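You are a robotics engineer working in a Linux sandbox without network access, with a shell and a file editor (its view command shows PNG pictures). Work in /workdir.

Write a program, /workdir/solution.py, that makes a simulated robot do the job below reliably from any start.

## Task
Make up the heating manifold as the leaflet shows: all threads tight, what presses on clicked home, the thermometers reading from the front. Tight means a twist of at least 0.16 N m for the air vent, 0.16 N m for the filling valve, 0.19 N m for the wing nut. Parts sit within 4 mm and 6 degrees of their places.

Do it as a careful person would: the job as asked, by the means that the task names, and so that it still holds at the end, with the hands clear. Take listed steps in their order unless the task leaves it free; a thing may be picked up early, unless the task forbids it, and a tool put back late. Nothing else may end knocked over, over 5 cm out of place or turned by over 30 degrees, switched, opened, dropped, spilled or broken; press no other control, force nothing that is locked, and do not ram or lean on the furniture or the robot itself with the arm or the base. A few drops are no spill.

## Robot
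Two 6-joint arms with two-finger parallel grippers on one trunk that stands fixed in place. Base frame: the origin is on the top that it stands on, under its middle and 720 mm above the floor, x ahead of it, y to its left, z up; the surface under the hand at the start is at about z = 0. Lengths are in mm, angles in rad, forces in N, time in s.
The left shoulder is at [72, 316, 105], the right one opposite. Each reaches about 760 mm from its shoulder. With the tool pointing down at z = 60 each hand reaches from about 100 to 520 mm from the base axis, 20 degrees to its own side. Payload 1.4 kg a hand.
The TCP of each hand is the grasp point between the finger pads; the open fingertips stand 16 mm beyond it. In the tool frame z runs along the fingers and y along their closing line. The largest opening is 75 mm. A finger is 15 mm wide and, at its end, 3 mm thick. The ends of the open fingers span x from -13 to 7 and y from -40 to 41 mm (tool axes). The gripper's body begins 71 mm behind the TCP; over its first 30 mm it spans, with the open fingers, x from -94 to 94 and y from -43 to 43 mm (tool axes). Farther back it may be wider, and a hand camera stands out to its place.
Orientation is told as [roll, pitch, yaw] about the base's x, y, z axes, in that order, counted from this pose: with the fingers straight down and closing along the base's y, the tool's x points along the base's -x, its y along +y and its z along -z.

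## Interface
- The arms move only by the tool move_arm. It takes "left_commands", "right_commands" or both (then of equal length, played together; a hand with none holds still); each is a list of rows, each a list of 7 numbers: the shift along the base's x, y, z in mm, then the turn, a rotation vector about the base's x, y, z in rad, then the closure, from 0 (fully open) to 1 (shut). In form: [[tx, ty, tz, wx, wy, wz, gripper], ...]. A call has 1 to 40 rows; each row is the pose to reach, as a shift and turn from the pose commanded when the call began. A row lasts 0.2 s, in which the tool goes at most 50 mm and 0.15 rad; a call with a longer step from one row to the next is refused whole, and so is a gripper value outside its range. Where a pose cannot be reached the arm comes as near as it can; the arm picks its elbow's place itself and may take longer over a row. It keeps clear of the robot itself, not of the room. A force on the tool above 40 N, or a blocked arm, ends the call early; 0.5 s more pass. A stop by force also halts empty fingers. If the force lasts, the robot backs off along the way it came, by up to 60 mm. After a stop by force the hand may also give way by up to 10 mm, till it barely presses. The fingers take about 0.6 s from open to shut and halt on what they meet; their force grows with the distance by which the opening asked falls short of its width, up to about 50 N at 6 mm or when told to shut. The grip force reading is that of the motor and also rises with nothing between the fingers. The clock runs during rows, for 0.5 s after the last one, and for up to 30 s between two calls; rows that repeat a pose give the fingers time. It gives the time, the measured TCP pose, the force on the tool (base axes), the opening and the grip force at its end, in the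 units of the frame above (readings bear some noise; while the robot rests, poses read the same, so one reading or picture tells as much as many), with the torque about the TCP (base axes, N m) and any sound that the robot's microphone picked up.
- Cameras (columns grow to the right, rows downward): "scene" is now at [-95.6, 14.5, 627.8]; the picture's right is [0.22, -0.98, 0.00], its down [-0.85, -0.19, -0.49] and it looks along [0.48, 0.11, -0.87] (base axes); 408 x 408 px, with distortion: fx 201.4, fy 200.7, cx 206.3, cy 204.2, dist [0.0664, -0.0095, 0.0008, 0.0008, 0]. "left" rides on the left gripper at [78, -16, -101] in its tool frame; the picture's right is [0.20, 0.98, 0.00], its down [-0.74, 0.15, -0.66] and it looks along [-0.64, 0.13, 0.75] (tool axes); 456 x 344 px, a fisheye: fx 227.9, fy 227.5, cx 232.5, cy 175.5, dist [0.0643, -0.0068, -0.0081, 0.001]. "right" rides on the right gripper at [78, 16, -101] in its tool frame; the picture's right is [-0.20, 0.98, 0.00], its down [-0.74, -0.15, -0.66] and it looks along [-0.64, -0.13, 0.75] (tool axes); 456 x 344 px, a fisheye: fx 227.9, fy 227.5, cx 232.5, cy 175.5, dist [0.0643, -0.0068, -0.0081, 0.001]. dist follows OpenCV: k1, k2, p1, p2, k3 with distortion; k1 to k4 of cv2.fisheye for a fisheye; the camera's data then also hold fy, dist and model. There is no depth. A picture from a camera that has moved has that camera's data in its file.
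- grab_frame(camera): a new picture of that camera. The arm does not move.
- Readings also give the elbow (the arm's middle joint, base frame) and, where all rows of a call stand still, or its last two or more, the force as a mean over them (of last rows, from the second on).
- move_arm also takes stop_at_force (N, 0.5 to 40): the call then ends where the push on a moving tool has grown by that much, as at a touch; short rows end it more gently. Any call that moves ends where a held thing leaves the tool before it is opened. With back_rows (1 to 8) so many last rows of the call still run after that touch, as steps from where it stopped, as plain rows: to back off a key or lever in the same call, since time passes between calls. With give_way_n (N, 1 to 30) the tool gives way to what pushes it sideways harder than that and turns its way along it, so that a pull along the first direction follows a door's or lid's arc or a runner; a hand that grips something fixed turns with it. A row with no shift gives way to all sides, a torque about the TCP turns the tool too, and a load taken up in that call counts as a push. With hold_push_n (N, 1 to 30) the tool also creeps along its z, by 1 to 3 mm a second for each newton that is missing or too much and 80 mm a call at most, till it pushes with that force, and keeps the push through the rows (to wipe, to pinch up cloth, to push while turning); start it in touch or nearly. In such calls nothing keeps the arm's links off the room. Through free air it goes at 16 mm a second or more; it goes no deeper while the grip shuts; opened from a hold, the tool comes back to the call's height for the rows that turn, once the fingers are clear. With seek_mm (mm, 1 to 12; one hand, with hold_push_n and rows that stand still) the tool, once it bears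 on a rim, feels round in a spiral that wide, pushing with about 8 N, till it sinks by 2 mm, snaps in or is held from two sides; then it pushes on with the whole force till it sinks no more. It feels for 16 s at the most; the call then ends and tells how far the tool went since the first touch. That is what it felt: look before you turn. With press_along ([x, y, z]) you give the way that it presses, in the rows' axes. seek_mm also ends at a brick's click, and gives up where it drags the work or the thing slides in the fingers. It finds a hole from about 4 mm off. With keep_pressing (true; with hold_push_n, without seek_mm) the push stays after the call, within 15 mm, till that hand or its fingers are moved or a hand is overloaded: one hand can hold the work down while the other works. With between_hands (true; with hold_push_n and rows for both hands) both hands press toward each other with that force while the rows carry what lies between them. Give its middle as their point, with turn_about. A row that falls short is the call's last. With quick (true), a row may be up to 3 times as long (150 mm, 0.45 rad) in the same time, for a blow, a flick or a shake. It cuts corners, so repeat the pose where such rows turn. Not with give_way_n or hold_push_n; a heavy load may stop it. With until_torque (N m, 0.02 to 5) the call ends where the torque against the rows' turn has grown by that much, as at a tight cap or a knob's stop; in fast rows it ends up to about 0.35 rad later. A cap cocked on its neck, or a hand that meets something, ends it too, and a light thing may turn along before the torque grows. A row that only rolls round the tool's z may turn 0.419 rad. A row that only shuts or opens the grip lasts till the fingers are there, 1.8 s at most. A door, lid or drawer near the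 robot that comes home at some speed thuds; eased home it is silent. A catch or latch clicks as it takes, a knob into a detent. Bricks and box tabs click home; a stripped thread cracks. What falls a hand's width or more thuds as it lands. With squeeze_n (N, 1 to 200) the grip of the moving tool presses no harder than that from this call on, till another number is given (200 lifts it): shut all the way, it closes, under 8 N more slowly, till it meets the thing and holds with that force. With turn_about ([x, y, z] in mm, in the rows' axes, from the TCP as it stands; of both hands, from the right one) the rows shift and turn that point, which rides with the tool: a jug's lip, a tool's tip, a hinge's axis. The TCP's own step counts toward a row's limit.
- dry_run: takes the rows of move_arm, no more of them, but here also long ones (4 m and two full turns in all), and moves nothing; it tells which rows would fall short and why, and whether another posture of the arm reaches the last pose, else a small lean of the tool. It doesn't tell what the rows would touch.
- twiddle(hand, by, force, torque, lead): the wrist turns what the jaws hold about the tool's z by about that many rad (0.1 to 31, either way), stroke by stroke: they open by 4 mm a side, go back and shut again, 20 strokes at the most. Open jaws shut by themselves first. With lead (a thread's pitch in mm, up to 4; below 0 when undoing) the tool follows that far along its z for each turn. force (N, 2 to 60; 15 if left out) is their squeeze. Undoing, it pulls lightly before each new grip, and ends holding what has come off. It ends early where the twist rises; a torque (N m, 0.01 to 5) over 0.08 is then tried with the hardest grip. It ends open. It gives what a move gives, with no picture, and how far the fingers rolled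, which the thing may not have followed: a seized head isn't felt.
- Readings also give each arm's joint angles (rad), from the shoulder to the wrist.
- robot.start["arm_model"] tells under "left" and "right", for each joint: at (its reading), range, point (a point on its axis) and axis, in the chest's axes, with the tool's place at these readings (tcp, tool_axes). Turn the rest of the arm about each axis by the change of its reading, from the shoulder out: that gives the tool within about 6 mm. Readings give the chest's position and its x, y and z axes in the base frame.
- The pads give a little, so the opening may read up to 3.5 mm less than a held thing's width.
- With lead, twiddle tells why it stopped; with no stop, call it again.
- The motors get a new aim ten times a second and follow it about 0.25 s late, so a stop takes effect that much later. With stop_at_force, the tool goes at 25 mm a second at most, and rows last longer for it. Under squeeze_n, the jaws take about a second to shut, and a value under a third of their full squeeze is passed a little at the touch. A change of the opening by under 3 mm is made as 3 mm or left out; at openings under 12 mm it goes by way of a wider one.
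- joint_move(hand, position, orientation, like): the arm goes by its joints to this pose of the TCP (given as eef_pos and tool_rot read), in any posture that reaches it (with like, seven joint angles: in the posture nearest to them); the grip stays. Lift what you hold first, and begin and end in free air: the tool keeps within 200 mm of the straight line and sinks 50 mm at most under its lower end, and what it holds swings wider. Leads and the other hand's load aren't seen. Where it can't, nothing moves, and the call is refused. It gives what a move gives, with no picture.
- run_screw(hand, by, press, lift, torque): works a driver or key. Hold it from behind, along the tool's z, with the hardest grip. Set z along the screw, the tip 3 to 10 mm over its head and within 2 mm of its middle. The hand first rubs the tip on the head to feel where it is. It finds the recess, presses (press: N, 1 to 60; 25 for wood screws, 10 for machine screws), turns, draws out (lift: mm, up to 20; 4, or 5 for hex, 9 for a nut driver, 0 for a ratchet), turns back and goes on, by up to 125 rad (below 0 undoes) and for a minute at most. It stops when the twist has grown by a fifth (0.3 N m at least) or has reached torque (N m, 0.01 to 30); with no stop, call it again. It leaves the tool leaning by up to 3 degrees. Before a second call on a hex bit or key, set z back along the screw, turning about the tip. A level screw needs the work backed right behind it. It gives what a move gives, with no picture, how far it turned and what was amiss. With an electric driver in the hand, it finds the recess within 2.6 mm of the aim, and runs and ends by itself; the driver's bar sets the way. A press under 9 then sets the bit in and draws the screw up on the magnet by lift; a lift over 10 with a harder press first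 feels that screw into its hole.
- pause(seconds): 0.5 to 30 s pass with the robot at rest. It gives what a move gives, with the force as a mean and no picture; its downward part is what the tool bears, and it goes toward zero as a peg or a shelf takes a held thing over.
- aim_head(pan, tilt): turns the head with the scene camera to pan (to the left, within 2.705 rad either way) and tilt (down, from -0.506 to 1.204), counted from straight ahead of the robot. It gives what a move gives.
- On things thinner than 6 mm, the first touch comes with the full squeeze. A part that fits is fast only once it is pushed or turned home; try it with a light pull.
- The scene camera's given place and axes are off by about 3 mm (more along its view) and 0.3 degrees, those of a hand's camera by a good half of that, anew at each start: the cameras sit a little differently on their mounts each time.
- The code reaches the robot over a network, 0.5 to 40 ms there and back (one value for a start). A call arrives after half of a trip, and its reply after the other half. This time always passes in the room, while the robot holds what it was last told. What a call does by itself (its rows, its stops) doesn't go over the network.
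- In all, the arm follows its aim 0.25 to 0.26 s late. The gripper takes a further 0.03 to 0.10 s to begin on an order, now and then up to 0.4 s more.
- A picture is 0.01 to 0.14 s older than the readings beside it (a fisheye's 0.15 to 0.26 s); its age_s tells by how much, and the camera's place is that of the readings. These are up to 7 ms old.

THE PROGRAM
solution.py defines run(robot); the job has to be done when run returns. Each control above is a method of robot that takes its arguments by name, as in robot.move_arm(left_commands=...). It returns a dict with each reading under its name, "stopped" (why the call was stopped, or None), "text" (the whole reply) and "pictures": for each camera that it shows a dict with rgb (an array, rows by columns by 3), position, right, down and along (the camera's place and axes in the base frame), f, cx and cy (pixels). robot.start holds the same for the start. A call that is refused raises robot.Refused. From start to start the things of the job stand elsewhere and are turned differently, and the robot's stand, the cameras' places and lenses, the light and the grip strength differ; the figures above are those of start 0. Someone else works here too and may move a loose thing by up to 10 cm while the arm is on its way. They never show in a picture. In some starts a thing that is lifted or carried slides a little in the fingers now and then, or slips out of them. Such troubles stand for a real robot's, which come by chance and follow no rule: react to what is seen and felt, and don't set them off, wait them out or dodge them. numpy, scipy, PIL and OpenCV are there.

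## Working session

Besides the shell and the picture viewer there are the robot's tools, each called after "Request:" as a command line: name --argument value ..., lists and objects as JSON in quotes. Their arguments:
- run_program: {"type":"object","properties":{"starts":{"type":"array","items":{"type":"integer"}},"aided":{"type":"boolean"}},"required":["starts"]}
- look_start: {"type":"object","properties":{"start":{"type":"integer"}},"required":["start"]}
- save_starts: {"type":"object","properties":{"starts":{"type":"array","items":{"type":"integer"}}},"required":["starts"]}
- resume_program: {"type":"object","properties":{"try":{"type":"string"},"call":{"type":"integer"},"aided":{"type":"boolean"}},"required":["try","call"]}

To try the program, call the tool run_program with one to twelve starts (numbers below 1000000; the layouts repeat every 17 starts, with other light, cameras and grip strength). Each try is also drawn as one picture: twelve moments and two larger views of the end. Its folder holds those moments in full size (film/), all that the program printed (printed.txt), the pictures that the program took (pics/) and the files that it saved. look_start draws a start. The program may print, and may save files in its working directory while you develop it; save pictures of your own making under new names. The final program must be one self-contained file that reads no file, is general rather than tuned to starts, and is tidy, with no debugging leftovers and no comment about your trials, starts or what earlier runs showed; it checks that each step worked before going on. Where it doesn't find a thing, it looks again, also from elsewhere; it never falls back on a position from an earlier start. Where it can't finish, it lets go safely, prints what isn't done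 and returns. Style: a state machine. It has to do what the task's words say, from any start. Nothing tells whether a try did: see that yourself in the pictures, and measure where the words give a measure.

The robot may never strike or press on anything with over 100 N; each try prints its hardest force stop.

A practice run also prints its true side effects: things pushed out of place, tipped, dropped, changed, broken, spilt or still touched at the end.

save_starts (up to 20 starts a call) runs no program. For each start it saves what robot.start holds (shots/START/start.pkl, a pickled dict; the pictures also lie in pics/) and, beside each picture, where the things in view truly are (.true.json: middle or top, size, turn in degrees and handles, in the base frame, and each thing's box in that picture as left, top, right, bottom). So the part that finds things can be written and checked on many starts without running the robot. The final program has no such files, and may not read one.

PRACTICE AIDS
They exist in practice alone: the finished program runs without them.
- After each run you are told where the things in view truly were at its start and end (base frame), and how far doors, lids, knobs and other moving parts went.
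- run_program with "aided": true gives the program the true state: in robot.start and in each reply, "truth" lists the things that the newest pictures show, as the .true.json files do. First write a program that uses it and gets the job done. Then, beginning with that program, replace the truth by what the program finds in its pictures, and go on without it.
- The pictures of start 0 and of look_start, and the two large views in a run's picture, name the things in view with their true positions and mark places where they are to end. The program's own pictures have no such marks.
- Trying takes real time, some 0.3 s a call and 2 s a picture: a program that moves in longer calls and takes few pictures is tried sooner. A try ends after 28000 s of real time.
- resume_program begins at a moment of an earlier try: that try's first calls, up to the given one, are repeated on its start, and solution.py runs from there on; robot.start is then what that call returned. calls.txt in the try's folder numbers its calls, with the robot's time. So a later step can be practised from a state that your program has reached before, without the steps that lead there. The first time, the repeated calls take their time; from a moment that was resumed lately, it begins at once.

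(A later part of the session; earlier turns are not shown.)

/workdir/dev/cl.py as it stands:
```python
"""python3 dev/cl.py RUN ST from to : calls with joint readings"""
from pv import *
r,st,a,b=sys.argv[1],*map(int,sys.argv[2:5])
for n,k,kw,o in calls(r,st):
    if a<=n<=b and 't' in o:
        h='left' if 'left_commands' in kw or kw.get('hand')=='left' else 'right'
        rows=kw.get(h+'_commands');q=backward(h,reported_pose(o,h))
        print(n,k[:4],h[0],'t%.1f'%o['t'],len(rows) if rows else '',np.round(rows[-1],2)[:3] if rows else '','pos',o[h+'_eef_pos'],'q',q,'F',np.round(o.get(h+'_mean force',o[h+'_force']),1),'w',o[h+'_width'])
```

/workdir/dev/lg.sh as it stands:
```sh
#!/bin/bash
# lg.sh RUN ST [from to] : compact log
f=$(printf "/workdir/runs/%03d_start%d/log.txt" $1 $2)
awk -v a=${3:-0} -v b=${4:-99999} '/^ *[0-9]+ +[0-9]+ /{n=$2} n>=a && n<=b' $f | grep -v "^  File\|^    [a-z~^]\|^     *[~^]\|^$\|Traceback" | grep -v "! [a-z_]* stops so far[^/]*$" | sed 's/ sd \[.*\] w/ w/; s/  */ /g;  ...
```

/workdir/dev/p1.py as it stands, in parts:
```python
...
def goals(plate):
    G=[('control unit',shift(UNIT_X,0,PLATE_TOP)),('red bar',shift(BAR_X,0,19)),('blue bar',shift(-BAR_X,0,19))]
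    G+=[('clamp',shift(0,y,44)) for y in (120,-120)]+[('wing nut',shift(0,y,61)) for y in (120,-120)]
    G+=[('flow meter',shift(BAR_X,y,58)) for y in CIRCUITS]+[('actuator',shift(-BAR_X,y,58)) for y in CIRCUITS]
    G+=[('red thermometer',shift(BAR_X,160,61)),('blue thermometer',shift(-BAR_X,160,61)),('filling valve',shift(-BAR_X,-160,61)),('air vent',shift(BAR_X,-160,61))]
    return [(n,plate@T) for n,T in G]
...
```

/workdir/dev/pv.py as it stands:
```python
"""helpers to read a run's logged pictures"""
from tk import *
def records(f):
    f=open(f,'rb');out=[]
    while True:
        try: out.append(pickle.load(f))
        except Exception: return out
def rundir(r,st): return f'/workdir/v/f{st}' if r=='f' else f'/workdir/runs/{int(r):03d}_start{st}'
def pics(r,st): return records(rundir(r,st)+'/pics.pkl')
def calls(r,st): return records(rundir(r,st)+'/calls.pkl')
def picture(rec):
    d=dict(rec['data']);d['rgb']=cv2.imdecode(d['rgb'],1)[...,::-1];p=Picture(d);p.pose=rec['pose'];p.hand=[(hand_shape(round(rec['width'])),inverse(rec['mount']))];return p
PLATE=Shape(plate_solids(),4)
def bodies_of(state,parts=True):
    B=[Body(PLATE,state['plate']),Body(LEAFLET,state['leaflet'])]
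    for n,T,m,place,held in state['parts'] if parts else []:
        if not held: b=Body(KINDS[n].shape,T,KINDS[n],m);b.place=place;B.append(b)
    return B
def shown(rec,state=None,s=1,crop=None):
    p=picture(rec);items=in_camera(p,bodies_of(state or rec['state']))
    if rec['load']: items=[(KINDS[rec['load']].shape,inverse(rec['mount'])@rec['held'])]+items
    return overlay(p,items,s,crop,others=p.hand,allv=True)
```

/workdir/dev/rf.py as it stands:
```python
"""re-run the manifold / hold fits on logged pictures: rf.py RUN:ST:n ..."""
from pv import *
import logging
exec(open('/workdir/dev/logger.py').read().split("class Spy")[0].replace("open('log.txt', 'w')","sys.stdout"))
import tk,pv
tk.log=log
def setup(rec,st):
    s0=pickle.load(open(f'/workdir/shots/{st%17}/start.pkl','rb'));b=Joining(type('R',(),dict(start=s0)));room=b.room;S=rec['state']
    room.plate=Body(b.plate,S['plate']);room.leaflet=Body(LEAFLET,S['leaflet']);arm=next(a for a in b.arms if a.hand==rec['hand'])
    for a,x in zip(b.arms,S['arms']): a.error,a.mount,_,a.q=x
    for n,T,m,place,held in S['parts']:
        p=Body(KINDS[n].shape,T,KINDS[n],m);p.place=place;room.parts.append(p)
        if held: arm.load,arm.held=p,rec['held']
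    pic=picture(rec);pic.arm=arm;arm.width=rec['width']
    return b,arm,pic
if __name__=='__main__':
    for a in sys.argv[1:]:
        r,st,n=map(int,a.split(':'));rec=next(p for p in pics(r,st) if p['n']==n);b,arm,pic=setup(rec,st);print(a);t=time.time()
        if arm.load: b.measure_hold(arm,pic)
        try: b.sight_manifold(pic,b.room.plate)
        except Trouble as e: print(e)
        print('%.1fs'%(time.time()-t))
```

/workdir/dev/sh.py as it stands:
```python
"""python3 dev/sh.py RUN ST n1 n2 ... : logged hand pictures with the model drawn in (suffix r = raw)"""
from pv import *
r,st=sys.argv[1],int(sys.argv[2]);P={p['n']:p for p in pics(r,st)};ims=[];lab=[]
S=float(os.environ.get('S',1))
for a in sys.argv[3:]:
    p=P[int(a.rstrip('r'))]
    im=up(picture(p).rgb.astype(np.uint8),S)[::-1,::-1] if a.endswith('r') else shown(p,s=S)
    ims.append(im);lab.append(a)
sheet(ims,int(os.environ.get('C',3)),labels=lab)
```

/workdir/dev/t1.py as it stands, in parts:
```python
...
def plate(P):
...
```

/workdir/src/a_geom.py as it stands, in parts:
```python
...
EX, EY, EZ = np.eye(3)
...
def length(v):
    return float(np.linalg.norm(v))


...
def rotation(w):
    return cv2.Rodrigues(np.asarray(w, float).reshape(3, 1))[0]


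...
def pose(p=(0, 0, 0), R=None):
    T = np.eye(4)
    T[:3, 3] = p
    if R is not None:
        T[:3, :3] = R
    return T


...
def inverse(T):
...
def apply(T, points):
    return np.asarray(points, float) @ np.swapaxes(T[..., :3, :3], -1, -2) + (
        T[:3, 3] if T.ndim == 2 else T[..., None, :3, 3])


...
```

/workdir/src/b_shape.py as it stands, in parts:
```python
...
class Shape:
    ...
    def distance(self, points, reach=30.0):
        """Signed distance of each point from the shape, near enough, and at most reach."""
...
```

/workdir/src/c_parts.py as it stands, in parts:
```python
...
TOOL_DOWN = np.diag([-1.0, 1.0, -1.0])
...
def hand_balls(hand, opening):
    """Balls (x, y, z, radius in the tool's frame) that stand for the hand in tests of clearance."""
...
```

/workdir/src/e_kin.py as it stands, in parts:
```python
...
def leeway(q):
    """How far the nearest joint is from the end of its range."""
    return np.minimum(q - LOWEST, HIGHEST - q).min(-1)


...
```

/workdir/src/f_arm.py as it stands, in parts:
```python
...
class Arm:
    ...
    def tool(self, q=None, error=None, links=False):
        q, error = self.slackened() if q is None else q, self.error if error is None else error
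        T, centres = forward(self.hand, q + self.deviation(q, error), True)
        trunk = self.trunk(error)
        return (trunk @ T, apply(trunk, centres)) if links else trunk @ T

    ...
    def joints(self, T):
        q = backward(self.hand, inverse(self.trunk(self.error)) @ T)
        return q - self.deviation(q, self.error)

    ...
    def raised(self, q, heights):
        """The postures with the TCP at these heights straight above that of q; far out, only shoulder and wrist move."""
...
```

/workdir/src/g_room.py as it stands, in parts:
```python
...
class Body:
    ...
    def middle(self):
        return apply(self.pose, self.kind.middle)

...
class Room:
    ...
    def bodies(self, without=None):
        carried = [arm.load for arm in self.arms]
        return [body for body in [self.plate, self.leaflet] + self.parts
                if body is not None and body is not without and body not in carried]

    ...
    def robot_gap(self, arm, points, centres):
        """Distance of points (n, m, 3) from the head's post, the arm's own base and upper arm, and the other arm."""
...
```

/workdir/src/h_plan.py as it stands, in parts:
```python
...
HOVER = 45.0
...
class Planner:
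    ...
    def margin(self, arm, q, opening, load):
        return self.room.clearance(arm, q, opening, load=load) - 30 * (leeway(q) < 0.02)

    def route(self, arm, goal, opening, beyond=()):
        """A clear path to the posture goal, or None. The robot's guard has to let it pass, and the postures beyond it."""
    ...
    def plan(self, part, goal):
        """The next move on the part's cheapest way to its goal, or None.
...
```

View /workdir/start0/pics/000_scene.png

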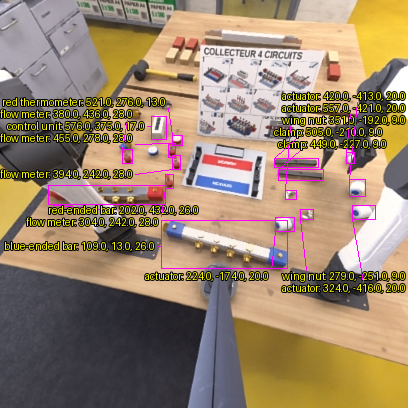

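```bash
cd /workdir; cat > dev/t28.py <<'E'
from rf import *
rec=pics(14,0)[20];b,arm,pic=setup(rec,0);b.room.parts=[];arm=b.arms[0];arm.error=np.zeros(15)
L=[((260,-300,25),(100,-300,25),0,11),((260,-300,25),(100,-300,25),1.5,17),((260,-300,25),(100,-300,25),-1.5,17),((260,-300,80),(100,-300,80),0,18),((260,-300,80),(100,-300,80),1.5,19),((260,-300,80),(100,-300,80),-1.5,19),
((260,-60,25),(60,-40,25),1.2,29),((260,-60,25),(60,-40,25),-.2,28),((260,-60,90),(60,-40,90),1.2,34),((260,-60,90),(60,-40,90),-.2,32)]
for p,e,a,row in L:
    X=np.linspace(p,e,33)[row-3:row-1]
    q=arm.joints(np.array([pose(x,rotation(a*EZ)@TOOL_DOWN) for x in X]));T,c=arm.tool(q,links=True);B=hand_balls('right',52);pts=apply(T,B[:,:3])
    g=b.room.robot_gap(arm,pts,c)-B[:,3];k=g[1].argmin()
    print(X[1],a,'gap',g.min(1).round(1),'ball',B[k].round(),'at',pts[1,k].round(),'q',q[1].round(2))
E
cd dev; python3 t28.py; cd ..; for s in 0 2 4 6; do echo == $s; W=130 dev/lg.sh 14 $s | grep -i "trouble\|no room\|no clear\|PLAN"; done
```

```text
[ 215. -300.   25.] 0 gap [8.6 4.4] ball [  86.   17. -110.   19.] at [ 129. -283.  135.] q [ 0.   -0.2   2.42  0.93  1.57  0.  ]
[ 185. -300.   25.] 1.5 gap [25.  20.3] ball [ 10.  52. -68.   0.] at [ 132. -306.   93.] q [ 0.33 -0.5   2.6   1.04  1.57 -1.17]
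[ 185. -300.   25.] -1.5 gap [25.  20.3] ball [ 10. -52. -68.   0.] at [ 132. -294.   93.] q [-0.33 -0.5   2.6   1.04  1.57  1.17]
[ 180. -300.   80.] 0 gap [ 2.  -0.9] ball [  86.   17. -110.   19.] at [  94. -283.  190.] q [ 0.   -0.42  2.33  1.23  1.57  0.  ]
[ 175. -300.   80.] 1.5 gap [22.5 18. ] ball [  7.  46. -44.   0.] at [ 128. -304.  124.] q [ 0.36 -0.59  2.42  1.31  1.57 -1.14]
[ 175. -300.   80.] -1.5 gap [22.5 18. ] ball [  7. -46. -44.   0.] at [ 128. -296.  124.] q [-0.36 -0.59  2.42  1.31  1.57  1.14]
[ 91.25  -43.125  25.   ] 1.2 gap [21.1 15.6] ball [ 10.  52. -68.   0.] at [ 39. -34.  93.] q [1.41 0.19 2.03 0.93 1.57 0.21]
[ 97.5  -43.75  25.  ] -0.2 gap [-22. -28.] ball [  86.   17. -110.   19.] at [ 17. -10. 135.] q [1.26 0.04 2.2  0.91 1.57 1.46]
[ 60. -40.  90.] 1.2 gap [ 2.9 -3.3] ball [-22.  50. -68.   0.] at [ 21.  -2. 158.] q [1.52 0.12 1.84 1.18 1.57 0.32]
[ 72.5  -41.25  90.  ] -0.2 gap [-36.3 -42.1] ball [  86.   17. -110.   19.] at [ -8.  -8. 200.] q [ 1.35 -0.05  2.01  1.18  1.57  1.55]
== 0
 206 134 PLAN red bar [208 430 25.9] left cost 5.43 final False tilt .524
 244 154 PLAN red bar [182 450 26.7] left cost 1.51 final True tilt .398
 300 187 PLAN blue bar [115 6.97 27.6] left cost 1.35 final True tilt .393
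 346 218 PLAN clamp [448 -223 8.53] right cost 0 final True tilt 0
 396 246 PLAN filling valve [442 472 15] left cost 9.76 final False tilt .654
 432 268 PLAN filling valve [451 475 20.5] left cost .526 final True tilt .262
<run_path>.Trouble: the manifold cannot be made out
 526 311 PLAN flow meter [451 284 28.1] left cost .334 final True tilt .131
 623 351 PLAN red thermometer [519 279 13] left cost .223 final True tilt 0.13
 682 381 PLAN air vent [633 514 16.8] left cost 19.5 final False tilt .613
 699 392 TROUBLE there is no room to set the air vent down
<run_path>.Trouble: there is no room to set the air vent down
 703 394 PLAN wing nut [280 -252 8.54] right cost 11.2 final False tilt 0
 738 416 PLAN wing nut [350 -190 8.87] right cost 19.3 final False tilt .203
 770 433 TROUBLE the fingers did not close on the wing nut as they should
 770 433 PLAN wing nut [282 -253 7.89] right cost 19.6 final False tilt .257
 783 441 TROUBLE the right arm was stopped (stopped in row 2 (right hand): the force on the tool passed its limit at 40 N (the rea
 783 441 PLAN wing nut [283 -253 7.74] right cost 19.8 final False tilt .358
 809 460 PLAN wing nut [258 -238 8.55] right cost 12 final False tilt .104
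 845 481 PLAN wing nut [342 -198 8.71] right cost 11.4 final False tilt .143
 865 492 TROUBLE the fingers did not close on the wing nut as they should
 865 492 PLAN wing nut [339 -199 9.11] right cost 15.6 final False tilt .124
 868 495 TROUBLE the wing nut lies otherwise than thought
== 2
 213 139 PLAN red bar [220 172 25.9] left cost 1.36 final True tilt .524
 264 173 PLAN blue bar [169 -219 25.9] left cost 6.11 final False tilt .524
 280 184 TROUBLE there is no room to set the blue bar down
<run_path>.Trouble: there is no room to set the blue bar down
 284 186 PLAN clamp [238 -531 8.53] right cost 0 final True tilt 0
 333 218 PLAN filling valve [436 437 15] left cost 6.62 final False tilt .654
 369 241 PLAN filling valve [443 482 19.8] left cost .014 final True tilt .006
<run_path>.Trouble: the manifold cannot be made out
 397 257 PLAN flow meter [358 185 28.1] left cost .434 final True tilt .393
<run_path>.Trouble: the left arm was stopped (stopped in row 3 (left hand): the force on the tool passed its limit at 49 N (the re
 482 291 PLAN red thermometer [476 149 13.1] left cost .244 final True tilt .131
 569 333 PLAN air vent [557 365 16.8] left cost 10.6 final False tilt .253
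 602 355 PLAN air vent [487 422 14.7] left cost 6.09 final False tilt .796
 634 374 TROUBLE the air vent is not where it was
 634 374 PLAN wing nut [432 -371 8.54] right cost 11.2 final False tilt 0
 690 407 TROUBLE the wing nut is not where it was
 690 407 PLAN wing nut [743 289 8.54] left cost 26.4 final False tilt .843
 700 412 TROUBLE the wing nut is not where it was
== 4
 227 124 PLAN red bar [233 106 25.9] right cost 2.17 final True tilt .262
 268 150 PLAN blue bar [192 -487 25.9] right cost 1.35 final True tilt .524
 330 181 PLAN clamp [447 -460 8.53] right cost 0 final True tilt 0
 380 211 PLAN filling valve [447 226 15] left cost 5.62 final False tilt .785
 419 233 PLAN filling valve [251 146 22.6] right cost 0 final True tilt .001
 686 374 PLAN flow meter [377 243 29.5] left cost 1.07 final True tilt .521
 691 377 TROUBLE the left arm has no clear way
 691 377 PLAN flow meter [377 243 29.5] left cost 1.08 final True tilt .531
 691 377 TROUBLE the left arm has no clear way
 691 377 PLAN flow meter [377 243 29.5] left cost 1.08 final True tilt .526
 691 377 TROUBLE the left arm has no clear way
 691 377 PLAN flow meter [377 243 29.5] left cost 1.09 final True tilt .525
 691 377 TROUBLE the left arm has no clear way
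 691 377 PLAN flow meter [377 243 29.5] left cost 1.09 final True tilt .528
 691 377 TROUBLE the left arm has no clear way
 691 377 PLAN flow meter [377 243 29.5] left cost 1.09 final True tilt .531
 691 377 TROUBLE the left arm has no clear way
 691 377 PLAN flow meter [377 243 29.5] left cost 1.09 final True tilt 0.53
 770 414 PLAN red thermometer [451 55.7 13.1] left cost .388 final True tilt .262
<run_path>.Trouble: there is no room to set the red thermometer down
 792 428 PLAN air vent [507 131 14.3] left cost 10.3 final False tilt .004
 819 448 PLAN air vent [479 224 15.1] left cost 5.88 final False tilt .795
 852 468 PLAN air vent [231 128 29.5] right cost .193 final True tilt .003
<run_path>.Trouble: the manifold cannot be made out
1160 611 PLAN wing nut [470 -631 8.54] right cost 7.32 final False tilt .785
1162 612 TROUBLE the right arm has no clear way
1162 612 PLAN wing nut [470 -631 8.54] right cost 11.7 final False tilt .131
1162 612 TROUBLE the right arm has no clear way
1162 612 PLAN wing nut [470 -631 8.54] right cost 12.6 final False tilt .393
1162 612 TROUBLE the right arm has no clear way
1162 612 PLAN wing nut [470 -631 8.54] right cost 19.7 final False tilt 0.17
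1162 612 TROUBLE the right arm has no clear way
1162 612 PLAN wing nut [470 -631 8.54] right cost 20.5 final False tilt .483
1162 612 TROUBLE the right arm has no clear way
1162 612 PLAN wing nut [470 -631 8.54] right cost 20.7 final False tilt .333
1162 612 TROUBLE the right arm has no clear way
1162 612 PLAN wing nut [470 -631 8.54] right cost 20.7 final False tilt .333
1162 612 TROUBLE the right arm has no clear way
== 6
 196 127 PLAN red bar [217 181 25.7] left cost 5.64 final False tilt .393
 235 147 PLAN red bar [255 152 27.8] left cost 1.35 final True tilt 0.52
 285 179 PLAN blue bar [224 -287 25.9] right cost 1.39 final True tilt .524
<run_path>.Trouble: the manifold cannot be made out
 390 215 PLAN clamp [388 -469 8.53] right cost .044 final True tilt .131
 476 249 PLAN filling valve [264 447 15] left cost 5.79 final False tilt .785
 536 282 PLAN filling valve [185 154 20.9] right cost 0 final True tilt 0
<run_path>.Trouble: the manifold cannot be made out
 654 351 PLAN flow meter [385 222 28.1] left cost .423 final True tilt .393
<run_path>.Trouble: the left arm was stopped (stopped in row 3 (left hand): the force on the tool passed its limit at 42 N (the re
 770 396 PLAN red thermometer [411 161 14.4] left cost .229 final True tilt .139
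 860 437 PLAN air vent [546 311 16.8] left cost 8.74 final False tilt .664
 892 457 PLAN air vent [231 131 28.8] right cost 0.18 final True tilt .006
1123 597 PLAN wing nut [608 -463 8.54] right cost 13.7 final False tilt .524
1130 601 TROUBLE the right arm was stopped (it fell short)
1130 601 PLAN wing nut [735 308 8.54] left cost 23.9 final False tilt .808
1141 607 TROUBLE the wing nut lies otherwise than thought
```

```bash
cd /workdir; W=150 dev/lg.sh 14 4 366 384; echo; W=150 dev/lg.sh 14 4 414 428; echo;  W=150 dev/lg.sh 14 4 604 613 | head -20; echo; W=150 dev/lg.sh 14 2 173 186; echo; W=150 dev/lg.sh 14 0 381 393
```

```text
 676 366 more 0.12 [0.6 -1.1 3.6|-.022 -.009 -.050] M [-0.08 0.07 0.6] w 29
 678 367 more 0.18 [0.8 -0.8 3.3|-.016 -.014 -.124] M [-0.06 -0.1 0.49] w 29
 679 368 more 0.24 [0.9 -0.3 3.1|-.011 -.016 -.193] M [-0.06 0.02 0.36] w 28.8
 681 371 hold filling valve sup .206 n 6.59 moved [-26.7 0.1 -4.7|-.000 -.317 -.001] w 28.8
 681 371 manifold sup 0.61 n 166 off [2.6 -1.0 -2.3|-.013 -.006 -.005]
 681 371 base sup .795 n 103 off [-0.1 0.7 0.4|-.000 .002 .005]
 681 371 SEEN part-seat [1.8 0.6 -19.8|.005 -.249 -.564]
 686 374 manifold sup .672 n 187 off [3.0 -0.9 -1.3|-.009 .003 -.007]
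 686 374 base sup 0.84 n 75.7 off [-0.8 0.8 -0.1|.001 .000 .007]
 686 374 seated filling valve sup .964 n 54.9 in plate [-55.5 -162.4 58.2|.010 -.006 -.003]
 686 374 checkpoint 374
 686 374 PLAN flow meter [377 243 29.5] left cost 1.07 final True tilt .521
 691 377 TROUBLE the left arm has no clear way
 691 377 PLAN flow meter [377 243 29.5] left cost 1.08 final True tilt .531
 691 377 TROUBLE the left arm has no clear way
 691 377 PLAN flow meter [377 243 29.5] left cost 1.08 final True tilt .526
 691 377 TROUBLE the left arm has no clear way
 691 377 PLAN flow meter [377 243 29.5] left cost 1.09 final True tilt .525
 691 377 TROUBLE the left arm has no clear way
 691 377 PLAN flow meter [377 243 29.5] left cost 1.09 final True tilt .528
 691 377 TROUBLE the left arm has no clear way
 691 377 PLAN flow meter [377 243 29.5] left cost 1.09 final True tilt .531
 691 377 TROUBLE the left arm has no clear way
 691 377 PLAN flow meter [377 243 29.5] left cost 1.09 final True tilt 0.53
 705 380 remeasure flow meter col .961 shown 1 sup .859 n 31 moved [-1.2 13.7 1.5|.000 -.002 -.098]
 705 380 remeasure flow meter col 0 shown 0 sup 0 n 0 moved [0 0 -0 0 -0 -0]
 705 380 remeasure flow meter col .984 shown .933 sup 0.95 n 56.6 moved [1.4 2.3 -0.7|.008 .001 .061]
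 707 382 remeasure flow meter col .957 shown .951 sup .929 n 55.5 moved [1.8 1.6 -0.4|.004 -.001 -.041]
 710 383 jog [-7.6 0.0 0.0|-42.577 .000 -28.846] [-6.7 0.0 0.3|-38.512 .249 -23.648]
 711 384 jog [0 0 0 0 11 0] [1.7 0.3 0.3|.531 8.813 2.602]

 770 414 manifold sup .734 n 531 off [0.4 -2.2 -0.6|-.001 -.004 -.008]
 770 414 base sup .771 n 139 off [-0.4 0.7 0.4|-.001 .010 -.000]
 770 414 seated flow meter sup 1 n 48.9 in plate [55.1 72.7 58.0|.007 -.060 -2.354]
 770 414 checkpoint 414
 770 414 PLAN red thermometer [451 55.7 13.1] left cost .388 final True tilt .262
 775 418 remeasure blue thermometer col .977 shown .218 sup 1 n 51 moved [0.0 -1.4 -0.2|-.002 -.002 .032]
 775 418 remeasure air vent col .889 shown .945 sup .796 n 84.5 moved [2.2 -1.0 -2.6|.004 -.004 -.016]
 775 418 remeasure red thermometer col .984 shown .906 sup .988 n 83 moved [0.6 -1.0 0.6|.002 .004 .005]
 778 420 remeasure red thermometer col .963 shown .913 sup .952 n 79.8 moved [-0.8 -0.7 -0.8|.002 .001 -.027]
 780 421 jog [0 0 0 -11.6 0 -41.7] [-1.5 2.0 -5.8|-16.567 -1.958 -39.924]
 782 422 jog [0 0 0 10.7 0 0] [-0.4 -2.5 4.9|5.925 -1.097 2.139]
 784 423 lower 9.19 -> -0.5
 785 424 grip red thermometer miss [0.1 0.7 -0.0|.007 .022 .006] above -0.5 off [0.7 0.4 -0.7|.018 .014 -.010] width 40 of 40 55.8
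 787 425 lifted: force [2.12 -2.19 -2.71] aim-q [-.001 -.054 .001 -.006 -.003 0.01]
 787 426 hold red thermometer sup 1 n 86.2 moved [13.2 -2.0 32.0|.025 .035 -.008] w 37.5
<run_path>.Trouble: there is no room to set the red thermometer down
 792 428 checkpoint 428
 792 428 PLAN air vent [507 131 14.3] left cost 10.3 final False tilt .004

1155 608 stroke 5 to 19.0 [11.7 -0.9 4.7|-.050 -.045 .013] lag/M 24/-1 19/2 14/4 8/2 7/0 0/5 -3/0 -6/0 0/9 -6/2 -4/2 12/19 13/20 w 0
1155 609 hold air vent sup .232 n 12.4 moved [12.0 -0.1 30.1|.001 .016 -.001] w 0
1155 609 manifold sup .165 n 41.9 off [1.4 1.8 5.5|-.017 -.012 -.005]
<run_path>.Trouble: the manifold cannot be made out
1160 611 checkpoint 611
1160 611 PLAN wing nut [470 -631 8.54] right cost 7.32 final False tilt .785
1162 612 TROUBLE the right arm has no clear way
1162 612 PLAN wing nut [470 -631 8.54] right cost 11.7 final False tilt .131
1162 612 TROUBLE the right arm has no clear way
1162 612 PLAN wing nut [470 -631 8.54] right cost 12.6 final False tilt .393
1162 612 TROUBLE the right arm has no clear way
1162 612 PLAN wing nut [470 -631 8.54] right cost 19.7 final False tilt 0.17
1162 612 TROUBLE the right arm has no clear way
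1162 612 PLAN wing nut [470 -631 8.54] right cost 20.5 final False tilt .483
1162 612 TROUBLE the right arm has no clear way
1162 612 PLAN wing nut [470 -631 8.54] right cost 20.7 final False tilt .333
1162 612 TROUBLE the right arm has no clear way
1162 612 PLAN wing nut [470 -631 8.54] right cost 20.7 final False tilt .333
1162 612 TROUBLE the right arm has no clear way
TypeError: cannot unpack non-iterable NoneType object

 264 173 manifold sup .859 n 488 off [-0.5 1.3 0.2|-.003 .002 .002]
 264 173 seated red bar sup 0.92 n 244 in plate [54.6 1.4 19.6|.005 .015 .002]
 264 173 checkpoint 173
 264 173 PLAN blue bar [169 -219 25.9] left cost 6.11 final False tilt .524
 267 176 remeasure blue bar col 0.81 shown .513 sup .862 n 251 moved [0.1 -0.7 1.1|-.000 -.005 .008]
 270 178 remeasure blue bar col .791 shown .421 sup .692 n 149 moved [-0.8 -0.5 -0.3|-.003 .001 -.004]
 272 179 jog [0 0 0 -14.6 0 0] [2.0 -3.5 2.0|-16.019 2.131 2.064]
 274 180 lower 8.67 -> 3.41
 275 181 lower 3.41 -> 2.32
 277 182 grip blue bar miss [1.2 0.1 -0.0|.007 .007 .009] above 2.32 off [1.4 2.1 1.8|-.001 .012 -.012] width 35.8 of 36 59.3
 280 183 lifted: force [0.6 -2.82 -5.39] aim-q [-0 -.071 -.026 -.068 -0.01 .002]
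 280 184 hold blue bar sup .767 n 136 moved [-0.6 -0.3 -0.5|.004 -.002 -.010] w 35.8
 280 184 TROUBLE there is no room to set the blue bar down
<run_path>.Trouble: there is no room to set the blue bar down
 284 186 checkpoint 186
 284 186 PLAN clamp [238 -531 8.53] right cost 0 final True tilt 0

 682 381 manifold sup .749 n 343 off [0.8 -1.0 -1.8|.007 -.004 -.000]
 682 381 base sup .747 n 189 off [-0.4 -0.4 -0.1|-.000 -.002 .001]
 682 381 seated red thermometer sup 1 n 49.6 in plate [55.5 160.2 61.0|-.003 .010 -.015]
 682 381 checkpoint 381
 682 381 PLAN air vent [633 514 16.8] left cost 19.5 final False tilt .613
 688 385 remeasure clamp col .323 shown 1 sup .418 n 52.9 moved [-8.5 -7.2 -0.9|-.000 .002 .006]
 688 385 remeasure air vent col .945 shown 1 sup .721 n 70.2 moved [4.3 -2.4 -1.6|-.001 -.000 -.029]
 691 387 remeasure air vent col .921 shown 1 sup .674 n 59.2 moved [-0.5 -0.0 -0.8|-.006 -.001 .015]
 693 388 jog [0 0 0 -11.3 -5.23 0] [-1.5 1.0 -2.7|-7.981 -5.292 .841]
 695 389 lower 7.28 -> -.418
 696 390 grip air vent miss [0.5 -0.8 -0.0|.002 .011 -.002] above -.418 off [-1.6 -2.3 0.6|-.000 .008 .006] width 56.8 of 58 49.9
 699 391 lifted: force [2.31 0.91 -1.53] aim-q [0 -.058 .004 -.014 .001 -0]
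 699 392 hold air vent sup .732 n 60.5 moved [-3.9 0.3 7.6|.006 .332 -.006] w 56.8
 699 392 TROUBLE there is no room to set the air vent down
<run_path>.Trouble: there is no room to set the air vent down
```

```bash
cd /workdir; cat > dev/t29.py <<'E'
from rf import *
def why(b,arm,q,opening,load=None,without=None):
    room=b.room;T,c=arm.tool(q[None],links=True);B=hand_balls(arm.hand,round(opening))
    if load is not None: B=np.vstack([B,np.c_[load,np.zeros(len(load))]])
    P=apply(T,B[:,:3]);own=room.robot_gap(arm,P,c)[0]-B[:,3];out=[('own %.0f'%own.min(),B[own.argmin()].round(),P[0,own.argmin()].round())]
    t=np.array([0.3,0.6,1.0])[:,None];links=np.concatenate([c[:,1:2]+t*(c[:,2:3]-c[:,1:2]),c[:,3:]],1)[0];P=np.vstack([P[0],links]);R=np.r_[B[:,3],np.full(4,36.)]
    for body in room.bodies(without):
        d=body.shape.distance(apply(inverse(body.pose),P),60)-R
        if d.min()<8: out.append(((body.kind.name if body.kind else 'fix')+' %.0f ball %d/%d'%(d.min(),d.argmin(),len(R)),body.pose[:3,3].round()))
    return 'table %.0f lee %.2f'%((P[:,2]-R).min(),leeway(q)),out
def goal_of(b,n):
    from p1 import goals
    return next(T for k,T in goals(b.room.plate.pose) if k==n)
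if __name__=='__main__':
  for st,n,name,xy in ((4,374,'flow meter',(377,243)),(4,611,'wing nut',(470,-631))):
    rec=[p for p in pics(14,st) if p['n']<=n][-1];b,arm,pic=setup(rec,st);print(rec['n'],[a.q.round(2) for a in b.arms])
    for a in b.arms: a.load=None;a.would_pass=lambda p:True
    part=min((p for p in b.room.parts if p.kind.name==name),key=lambda p:length(p.middle[:2]-xy));m=b.planner.plan(part,goal_of(b,name));a=m.arm
    q=a.raised(a.joints(part.pose@part.kind.grasps[m.number]),[HOVER])[0];print(a.hand,'goal',q,why(b,a,q,m.opening),'start',why(b,a,a.q,m.opening))
    print([b.planner.route(a,q,m.opening) is not None for _ in range(3)])
    for t in np.linspace(0,1,9): print('  ',t,why(b,a,a.q+(q-a.q)*t,m.opening))
E
cd dev; python3 t29.py; S=1.3 python3 sh.py 14 4 423r 426r 428r
```

```text
374 [array([-0.11, -0.12,  1.96,  1.17,  1.69,  1.79]), array([-1.  , -0.16,  1.26,  1.08,  1.57,  0.02])]
left goal [ 0.027  0.079  1.982  0.997  1.019 -1.814] ('table 45 lee 0.24', [('own 188', array([-91., -26., -81.,  18.]), array([330., 216., 175.]))]) start ('table 324 lee 0.46', [('own 154', array([  86.,  -17., -110.,   19.]), array([198., 454., 345.]))])
[False, False, False]
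   0.0 ('table 324 lee 0.46', [('own 154', array([  86.,  -17., -110.,   19.]), array([198., 454., 345.]))])
   0.125 ('table 283 lee 0.47', [('own 149', array([  86.,  -17., -110.,   19.]), array([200., 457., 320.]))])
   0.25 ('table 244 lee 0.48', [('own 153', array([  86.,  -17., -110.,   19.]), array([209., 465., 297.]))])
   0.375 ('table 207 lee 0.49', [('own 164', array([  86.,  -17., -110.,   19.]), array([227., 473., 273.]))])
   0.5 ('table 171 lee 0.50', [('own 181', array([  86.,  -17., -110.,   19.]), array([255., 477., 247.]))])
   0.625 ('table 137 lee 0.51', [('own 200', array([  86.,  -17., -110.,   19.]), array([290., 471., 219.]))])
   0.75 ('table 105 lee 0.52', [('own 206', array([ 10., -51., -68.,   0.]), array([333., 361., 175.]))])
   0.875 ('table 74 lee 0.47', [('own 203', array([-22., -49., -68.,   0.]), array([337., 304., 157.]))])
   1.0 ('table 45 lee 0.24', [('own 188', array([-91., -26., -81.,  18.]), array([330., 216., 175.]))])
609 [array([-0.05,  0.5 ,  1.6 ,  1.02,  1.72,  2.  ]), array([-1.  , -0.14,  1.24,  1.09,  1.57,  0.02])]
right goal [-0.882  0.844  0.954  1.079  0.796 -1.324] ('table 43 lee 0.46', [('own 220', array([ -44.,    0., -150.,   32.]), array([ 390., -668.,  197.]))]) start ('table 2 lee 0.06', [('own 225', array([ -44.,    0., -150.,   32.]), array([ 456., -320.,  174.])), ('fix -1 ball 1/142', array([ 403., -149.,    0.])), ('red bar -3 ball 24/142', array([ 457., -150.,   19.])), ('clamp 0 ball 41/142', array([ 403., -269.,   44.]))])
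[False, False, False]
   0.0 ('table 2 lee 0.06', [('own 225', array([ -44.,    0., -150.,   32.]), array([ 456., -320.,  174.])), ('fix -1 ball 1/142', array([ 403., -149.,    0.])), ('red bar -3 ball 24/142', array([ 457., -150.,   19.])), ('clamp 0 ball 41/142', array([ 403., -269.,   44.]))])
   0.125 ('table 10 lee 0.48', [('own 226', array([ -44.,    0., -150.,   32.]), array([ 467., -360.,  178.])), ('red bar -6 ball 18/142', array([ 457., -150.,   19.])), ('actuator 4 ball 75/142', array([ 531., -370.,   20.]))])
   0.25 ('table 16 lee 0.50', [('own 225', array([ -44.,    0., -150.,   32.]), array([ 472., -403.,  181.])), ('actuator 2 ball 64/142', array([ 531., -370.,   20.]))])
   0.375 ('table 19 lee 0.49', [('own 208', array([  86.,   17., -110.,   19.]), array([ 433., -319.,  156.]))])
   0.5 ('table 19 lee 0.48', [('own 173', array([  86.,   17., -110.,   19.]), array([ 395., -382.,  153.]))])
   0.625 ('table 18 lee 0.48', [('own 165', array([  86.,   17., -110.,   19.]), array([ 363., -454.,  137.]))])
   0.75 ('table 20 lee 0.47', [('own 188', array([  86.,   17., -110.,   19.]), array([ 341., -531.,  113.]))])
   0.875 ('table 29 lee 0.46', [('own 221', array([ -44.,    0., -150.,   32.]), array([ 418., -627.,  194.]))])
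   1.0 ('table 43 lee 0.46', [('own 220', array([ -44.,    0., -150.,   32.]), array([ 390., -668.,  197.]))])Traceback (most recent call last):
  File "/workdir/dev/sh.py", line 6, in <module>
    p=P[int(a.rstrip('r'))]
      ~^^^^^^^^^^^^^^^^^^^^
KeyError: 423
```

```bash
cd /workdir/dev; cat > t30.py <<'E'
from t29 import *
rec=[p for p in pics(14,4) if p['n']<=374][-1];b,arm,pic=setup(rec,4)
for a in b.arms: a.load=None;a.would_pass=lambda p:True
part=min((p for p in b.room.parts if p.kind.name=='flow meter'),key=lambda p:length(p.middle[:2]-(377,243)));m=b.planner.plan(part,goal_of(b,'flow meter'));a=m.arm
q=a.raised(a.joints(part.pose@part.kind.grasps[m.number]),[HOVER])[0]
Q=np.linspace(a.q,q,24);print(b.planner.margin(a,Q,m.opening,None).round(0));print([ (p.kind.name,p.middle.round()) for p in b.room.parts if length(p.middle-part.middle)<150])
print([p['n'] for p in pics(14,4) if 410<p['n']<432])
E
python3 t30.py;  S=1.3 python3 sh.py 14 4 420r 426r 428r
```

```text
[19. 19. 19. 19. 19. 19. 19. 19. 19. 19. 19. 19. 19. 19. 19. 19. 19. 19. 19. 19. 19. 19. 13. 15.]
[('blue thermometer', array([436., 147.,  15.])), ('flow meter', array([331., 337.,  12.])), ('flow meter', array([377., 243.,  29.])), ('flow meter', array([333., 150.,  27.]))]
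[411, 414, 418, 420, 426, 431]Traceback (most recent call last):
  File "/workdir/dev/sh.py", line 6, in <module>
    p=P[int(a.rstrip('r'))]
      ~^^^^^^^^^^^^^^^^^^^^
KeyError: 428
```

```bash
cd /workdir/dev; S=1.2 python3 sh.py 14 4 420r 426r 431r; python3 cl.py 14 4 423 429 | cut -c1-170
```

```text
423 move l t783.7 6 [  1.72  -1.19 -20.55] pos [444.9, 43.0, 32.4] q [ 0.572  0.63   1.358  0.861  1.349 -0.739] F [-1.1  1.   0.2] w 62.1
424 move l t785.0 4 [ 1.75 -1.4  11.41] pos [445.3, 43.1, 33.6] q [ 0.572  0.629  1.355  0.864  1.351 -0.74 ] F [-0.1  0.   0.2] w 40.0
425 move l t787.4 9 [ 1.59 -2.39 61.53] pos [445.4, 41.9, 71.8] q [ 0.575  0.544  1.35   0.886  1.352 -0.748] F [ 2.1 -2.2 -2.7] w 37.5
427 move l t789.8 4 [ -1.6    1.1  -21.88] pos [444.6, 40.6, 73.9] q [ 0.579  0.538  1.352  0.884  1.354 -0.747] F [ 0.6 -0.3 -0.1] w 53.6
428 move l t792.0 8 [-1.46 -1.99 57.84] pos [445.6, 39.7, 118.8] q [ 0.581  0.442  1.343  0.892  1.356 -0.747] F [ 1.9 -1.   0.5] w 53.6
```

View /workdir/v/a.png

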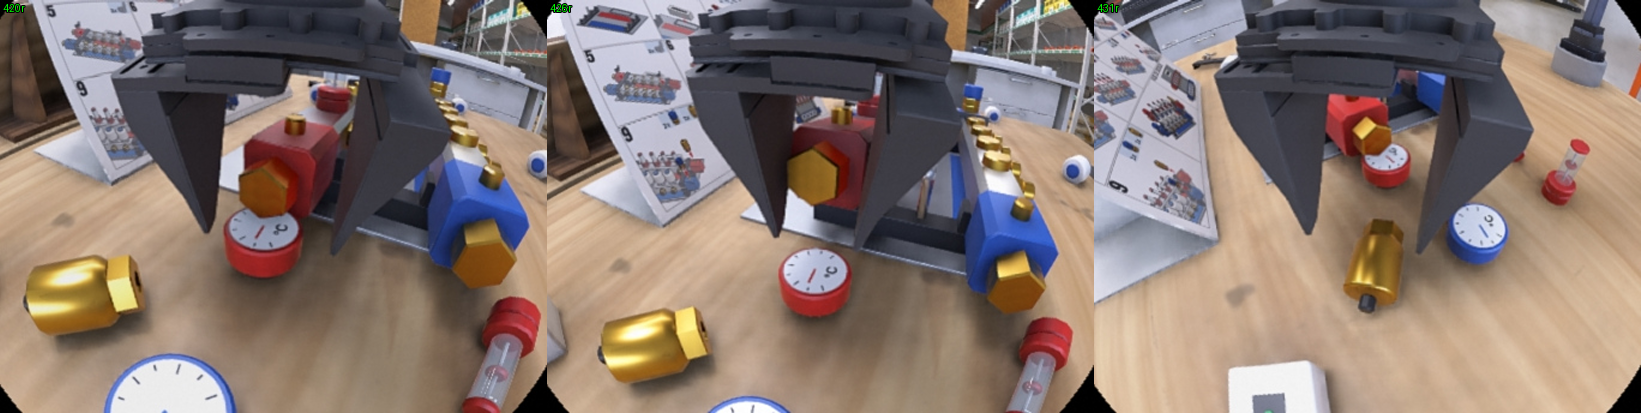

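```bash
cd /workdir; W=140 dev/lg.sh 14 6 282 322 | grep -v "jog\|base sup"; cd dev; python3 - <<'E'
from pv import *
print([(p['n'],p['load']) for p in pics(14,6) if 282<p['n']<351])
print([(p['n'],p['load']) for p in pics(14,2) if 333<p['n']<412])
print([(p['n'],p['load']) for p in pics(14,0) if 394<p['n']<500])
E
```

```text
 536 282 remeasure filling valve col .897 shown .585 sup .986 n 50.6 moved [1.2 -0.0 -0.2|-.000 .000 -.052]
 536 282 PLAN filling valve [185 154 20.9] right cost 0 final True tilt 0
 548 288 remeasure filling valve col .893 shown .651 sup 0.98 n 60.1 moved [-0.9 -2.2 -2.2|.003 .004 .392]
 551 290 remeasure filling valve col .894 shown .687 sup .991 n 83.7 moved [-0.8 -0.4 -0.1|.003 .006 .075]
 562 295 lower 7.74 -> -.507
 563 296 grip filling valve miss [0.3 -0.8 0.0|.002 .023 .004] above -.507 off [1.4 0.2 -0.5|.000 -.022 -.002] width 29.2 of 30 55.1
 565 297 lifted: force [0.59 2.01 -1.06] aim-q [.003 -.039 .001 .006 .002 -.002]
 565 298 hold filling valve sup .993 n 54.3 moved [-4.4 -0.7 -1.2|.010 -.015 -.000] w 29.2
 574 302 hold filling valve sup .958 n 46.9 moved [-.096 -.086 .195 .003 .001 0] w 29.2
 574 302 manifold sup .689 n 354 off [1.3 -0.4 1.1|.008 .005 .005]
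 574 302 SEEN part-seat [-0.6 2.5 29.1|.008 -.110 -.001]
 577 304 hold filling valve sup .956 n 47.8 moved [.096 -.029 -.017 .001 .004 0] w 29.2
 577 304 manifold sup .661 n 302 off [1.1 -0.4 1.2|.008 .005 .005]
 577 304 SEEN part-seat [0.1 0.6 16.8|.002 -.063 -.035]
 582 306 steered [.189 -0.03 -0 .004 .031 .076]
 584 307 lower 19.4 -> 6.33
 586 308 lower 6.33 -> 6.23
 586 308 lowered [-1.2 1.0 4.2|-.008 -.014 -.072] force [-1.82 -0.91 5.68]
 586 309 hold filling valve sup 1 n 51.3 moved [-.109 -.143 .188 .001 .003 .001] w 29.2
 586 309 manifold sup .688 n 260 off [-0.2 0.4 0.5|.005 .006 .008]
 586 309 SEEN part-seat [0.3 -0.0 3.8|-.001 -.014 -.076]
 589 311 stroke 0 to 0.6 [1.1 -2.1 -0.1|-.007 -.008 .001] lag/M 11/0 1/5 w 29.2
 589 312 hold filling valve sup .986 n 50.5 moved [-.177 .023 -.007 -0 -.008 0] w 29.2
 589 312 manifold sup .512 n 144 off [2.4 -1.9 0.1|.005 -.004 -.005]
 589 312 SEEN part-seat [2.6 -1.2 4.1|-.012 -.015 -.663]
 601 316 regrip back 3.93 tilt 0.13 [-0.1 1.9 -1.9|-.001 .002 .003] w 0
[(288, None), (290, None), (298, 'filling valve'), (302, 'filling valve'), (304, 'filling valve'), (309, 'filling valve'), (312, 'filling valve'), (330, 'filling valve'), (349, 'filling valve')]
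[(337, None), (339, None), (347, 'air vent'), (350, 'air vent'), (355, None), (359, None), (361, None), (365, 'air vent'), (368, 'air vent'), (374, None), (380, None), (382, None), (392, 'wing nut'), (395, 'wing nut'), (407, None)]
[(399, None), (401, None), (406, 'wing nut'), (409, 'wing nut'), (416, None), (420, None), (422, None), (436, None), (438, None), (445, None), (447, None), (452, 'wing nut'), (455, 'wing nut'), (460, None), (463, None), (465, None), (471, 'wing nut'), (474, 'wing nut'), (481, None), (484, None), (486, None), (495, None)]
```

```bash
cd /workdir/dev; S=0.9 C=4 python3 sh.py 14 6 312r 330r >/dev/null; cp ../v/a.png ../v/b1.png; S=0.9 C=4 python3 sh.py 14 2 365r 368r 374r 382r 392r 395r 407r; cp ../v/a.png ../v/b2.png; python3 cl.py 14 6 311 317 | cut -c1-170; cd ..; W=150 dev/lg.sh 14 2 361 407 | grep -v jog
```

```text
311 move r t589.4 4 [-2.79 -0.95 -1.13] pos [351.8, -211.9, 104.0] q [0.139 0.012 1.907 1.177 1.535 1.956] F [ 0.2 -1.3  7.9] w 29.2
313 move r t591.4 4 [12.19  4.94 13.58] pos [348.4, -213.2, 100.4] q [0.139 0.012 1.921 1.178 1.538 1.964] F [-0.8 -0.  -0.4] w 47.2
314 move r t596.7 24 [-17.2    2.94   0.65] pos [338.6, -211.4, 101.7] q [ 0.346  0.163  1.729  1.198  1.474 -0.666] F [ 2.1  0.7 -0.1] w 47.2
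315 move r t599.6 12 [-3.13 -7.77 -0.91] pos [341.3, -215.2, 101.9] q [ 0.351  0.086  1.809  1.283  1.416 -1.763] F [1.8 0.8 0.6] w 47.2
316 move r t600.9 4 [ 8.86  1.95 -1.37] pos [342.0, -214.3, 101.6] q [ 0.354  0.087  1.809  1.279  1.417 -1.759] F [ 0.1 -0.   0. ] w 0.0
317 move r t602.2 4 [ 2.95  3.82 -9.85] pos [336.5, -215.0, 94.3] q [ 0.357  0.115  1.809  1.246  1.412 -1.454] F [-2.1 -0.5 -0.2] w 0.0
 612 361 remeasure air vent col .828 shown .966 sup .756 n 118 moved [0.6 -1.3 0.7|-.002 -.001 .013]
 614 362 lower 6.8 -> .762
 615 363 grip air vent miss [0.8 0.7 -0.0|-.016 -.001 -.000] above .762 off [0.4 1.0 0.8|.008 -.012 -.004] width 31.9 of 33 59.9
 617 364 lifted: force [1.58 1.43 -1.21] aim-q [.003 -.039 .007 .013 -.001 .006]
 617 365 hold air vent sup 0.78 n 92.6 moved [-0.4 0.4 -1.1|.005 -.014 .005] w 31.9
 623 368 hold air vent sup .745 n 85.9 moved [2.4 0.1 2.6|-.001 .080 .001] w 31.9
 631 371 lower 8.21 -> .975
 631 371 set down air vent miss [0.5 1.1 -0.0|.001 .000 -.017] above .975 force [-0.28 0.37 1.25]
 634 374 remeasure air vent col .475 shown .979 sup .496 n 53.4 moved [-1.9 -2.3 -0.7|.002 -.001 .073]
 634 374 TROUBLE the air vent is not where it was
ValueError: min() iterable argument is empty
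 634 374 checkpoint 374
 634 374 PLAN wing nut [432 -371 8.54] right cost 11.2 final False tilt 0
 646 380 remeasure actuator col .953 shown .909 sup 0.95 n 119 moved [-2.7 1.4 -0.9|-.003 .002 .003]
 646 380 remeasure wing nut col .879 shown 1 sup 0.78 n 37.9 moved [0.0 -2.2 -0.8|-.026 .006 -.009]
 648 382 remeasure wing nut col .825 shown 1 sup .682 n 39.7 moved [1.2 -1.4 -0.5|.019 -.001 .008]
 660 389 lower 1.95 -> -2.42
 661 390 grip wing nut miss [-0.3 -4.0 -0.0|.006 -.000 .005] above -2.42 off [-0.8 -5.1 -2.4|-.002 -.010 -.004] width 42.4 of 44 58.7
 663 391 lifted: force [0.69 -0.36 -0.64] aim-q [.002 -.047 -.001 .014 .002 -.002]
 663 392 hold wing nut sup .604 n 27.8 moved [-2.1 -0.1 5.4|.000 .053 -.002] w 42.4
 668 395 hold wing nut sup .707 n 32.1 moved [1.7 -0.0 -2.4|.002 .000 -.004] w 42.4
 684 403 lower 13.3 -> 11.6
 686 404 lower 11.6 -> 11.4
 686 404 set down wing nut miss [-2.5 -2.9 -0.0|.011 .037 .011] above 11.4 force [-2.71 -0.46 8.96]
 690 407 remeasure wing nut col .522 shown 1 sup .361 n 16.4 moved [-6.9 -6.0 0.0|.003 .005 .111]
 690 407 TROUBLE the wing nut is not where it was
 690 407 PLAN wing nut [743 289 8.54] left cost 26.4 final False tilt .843
```

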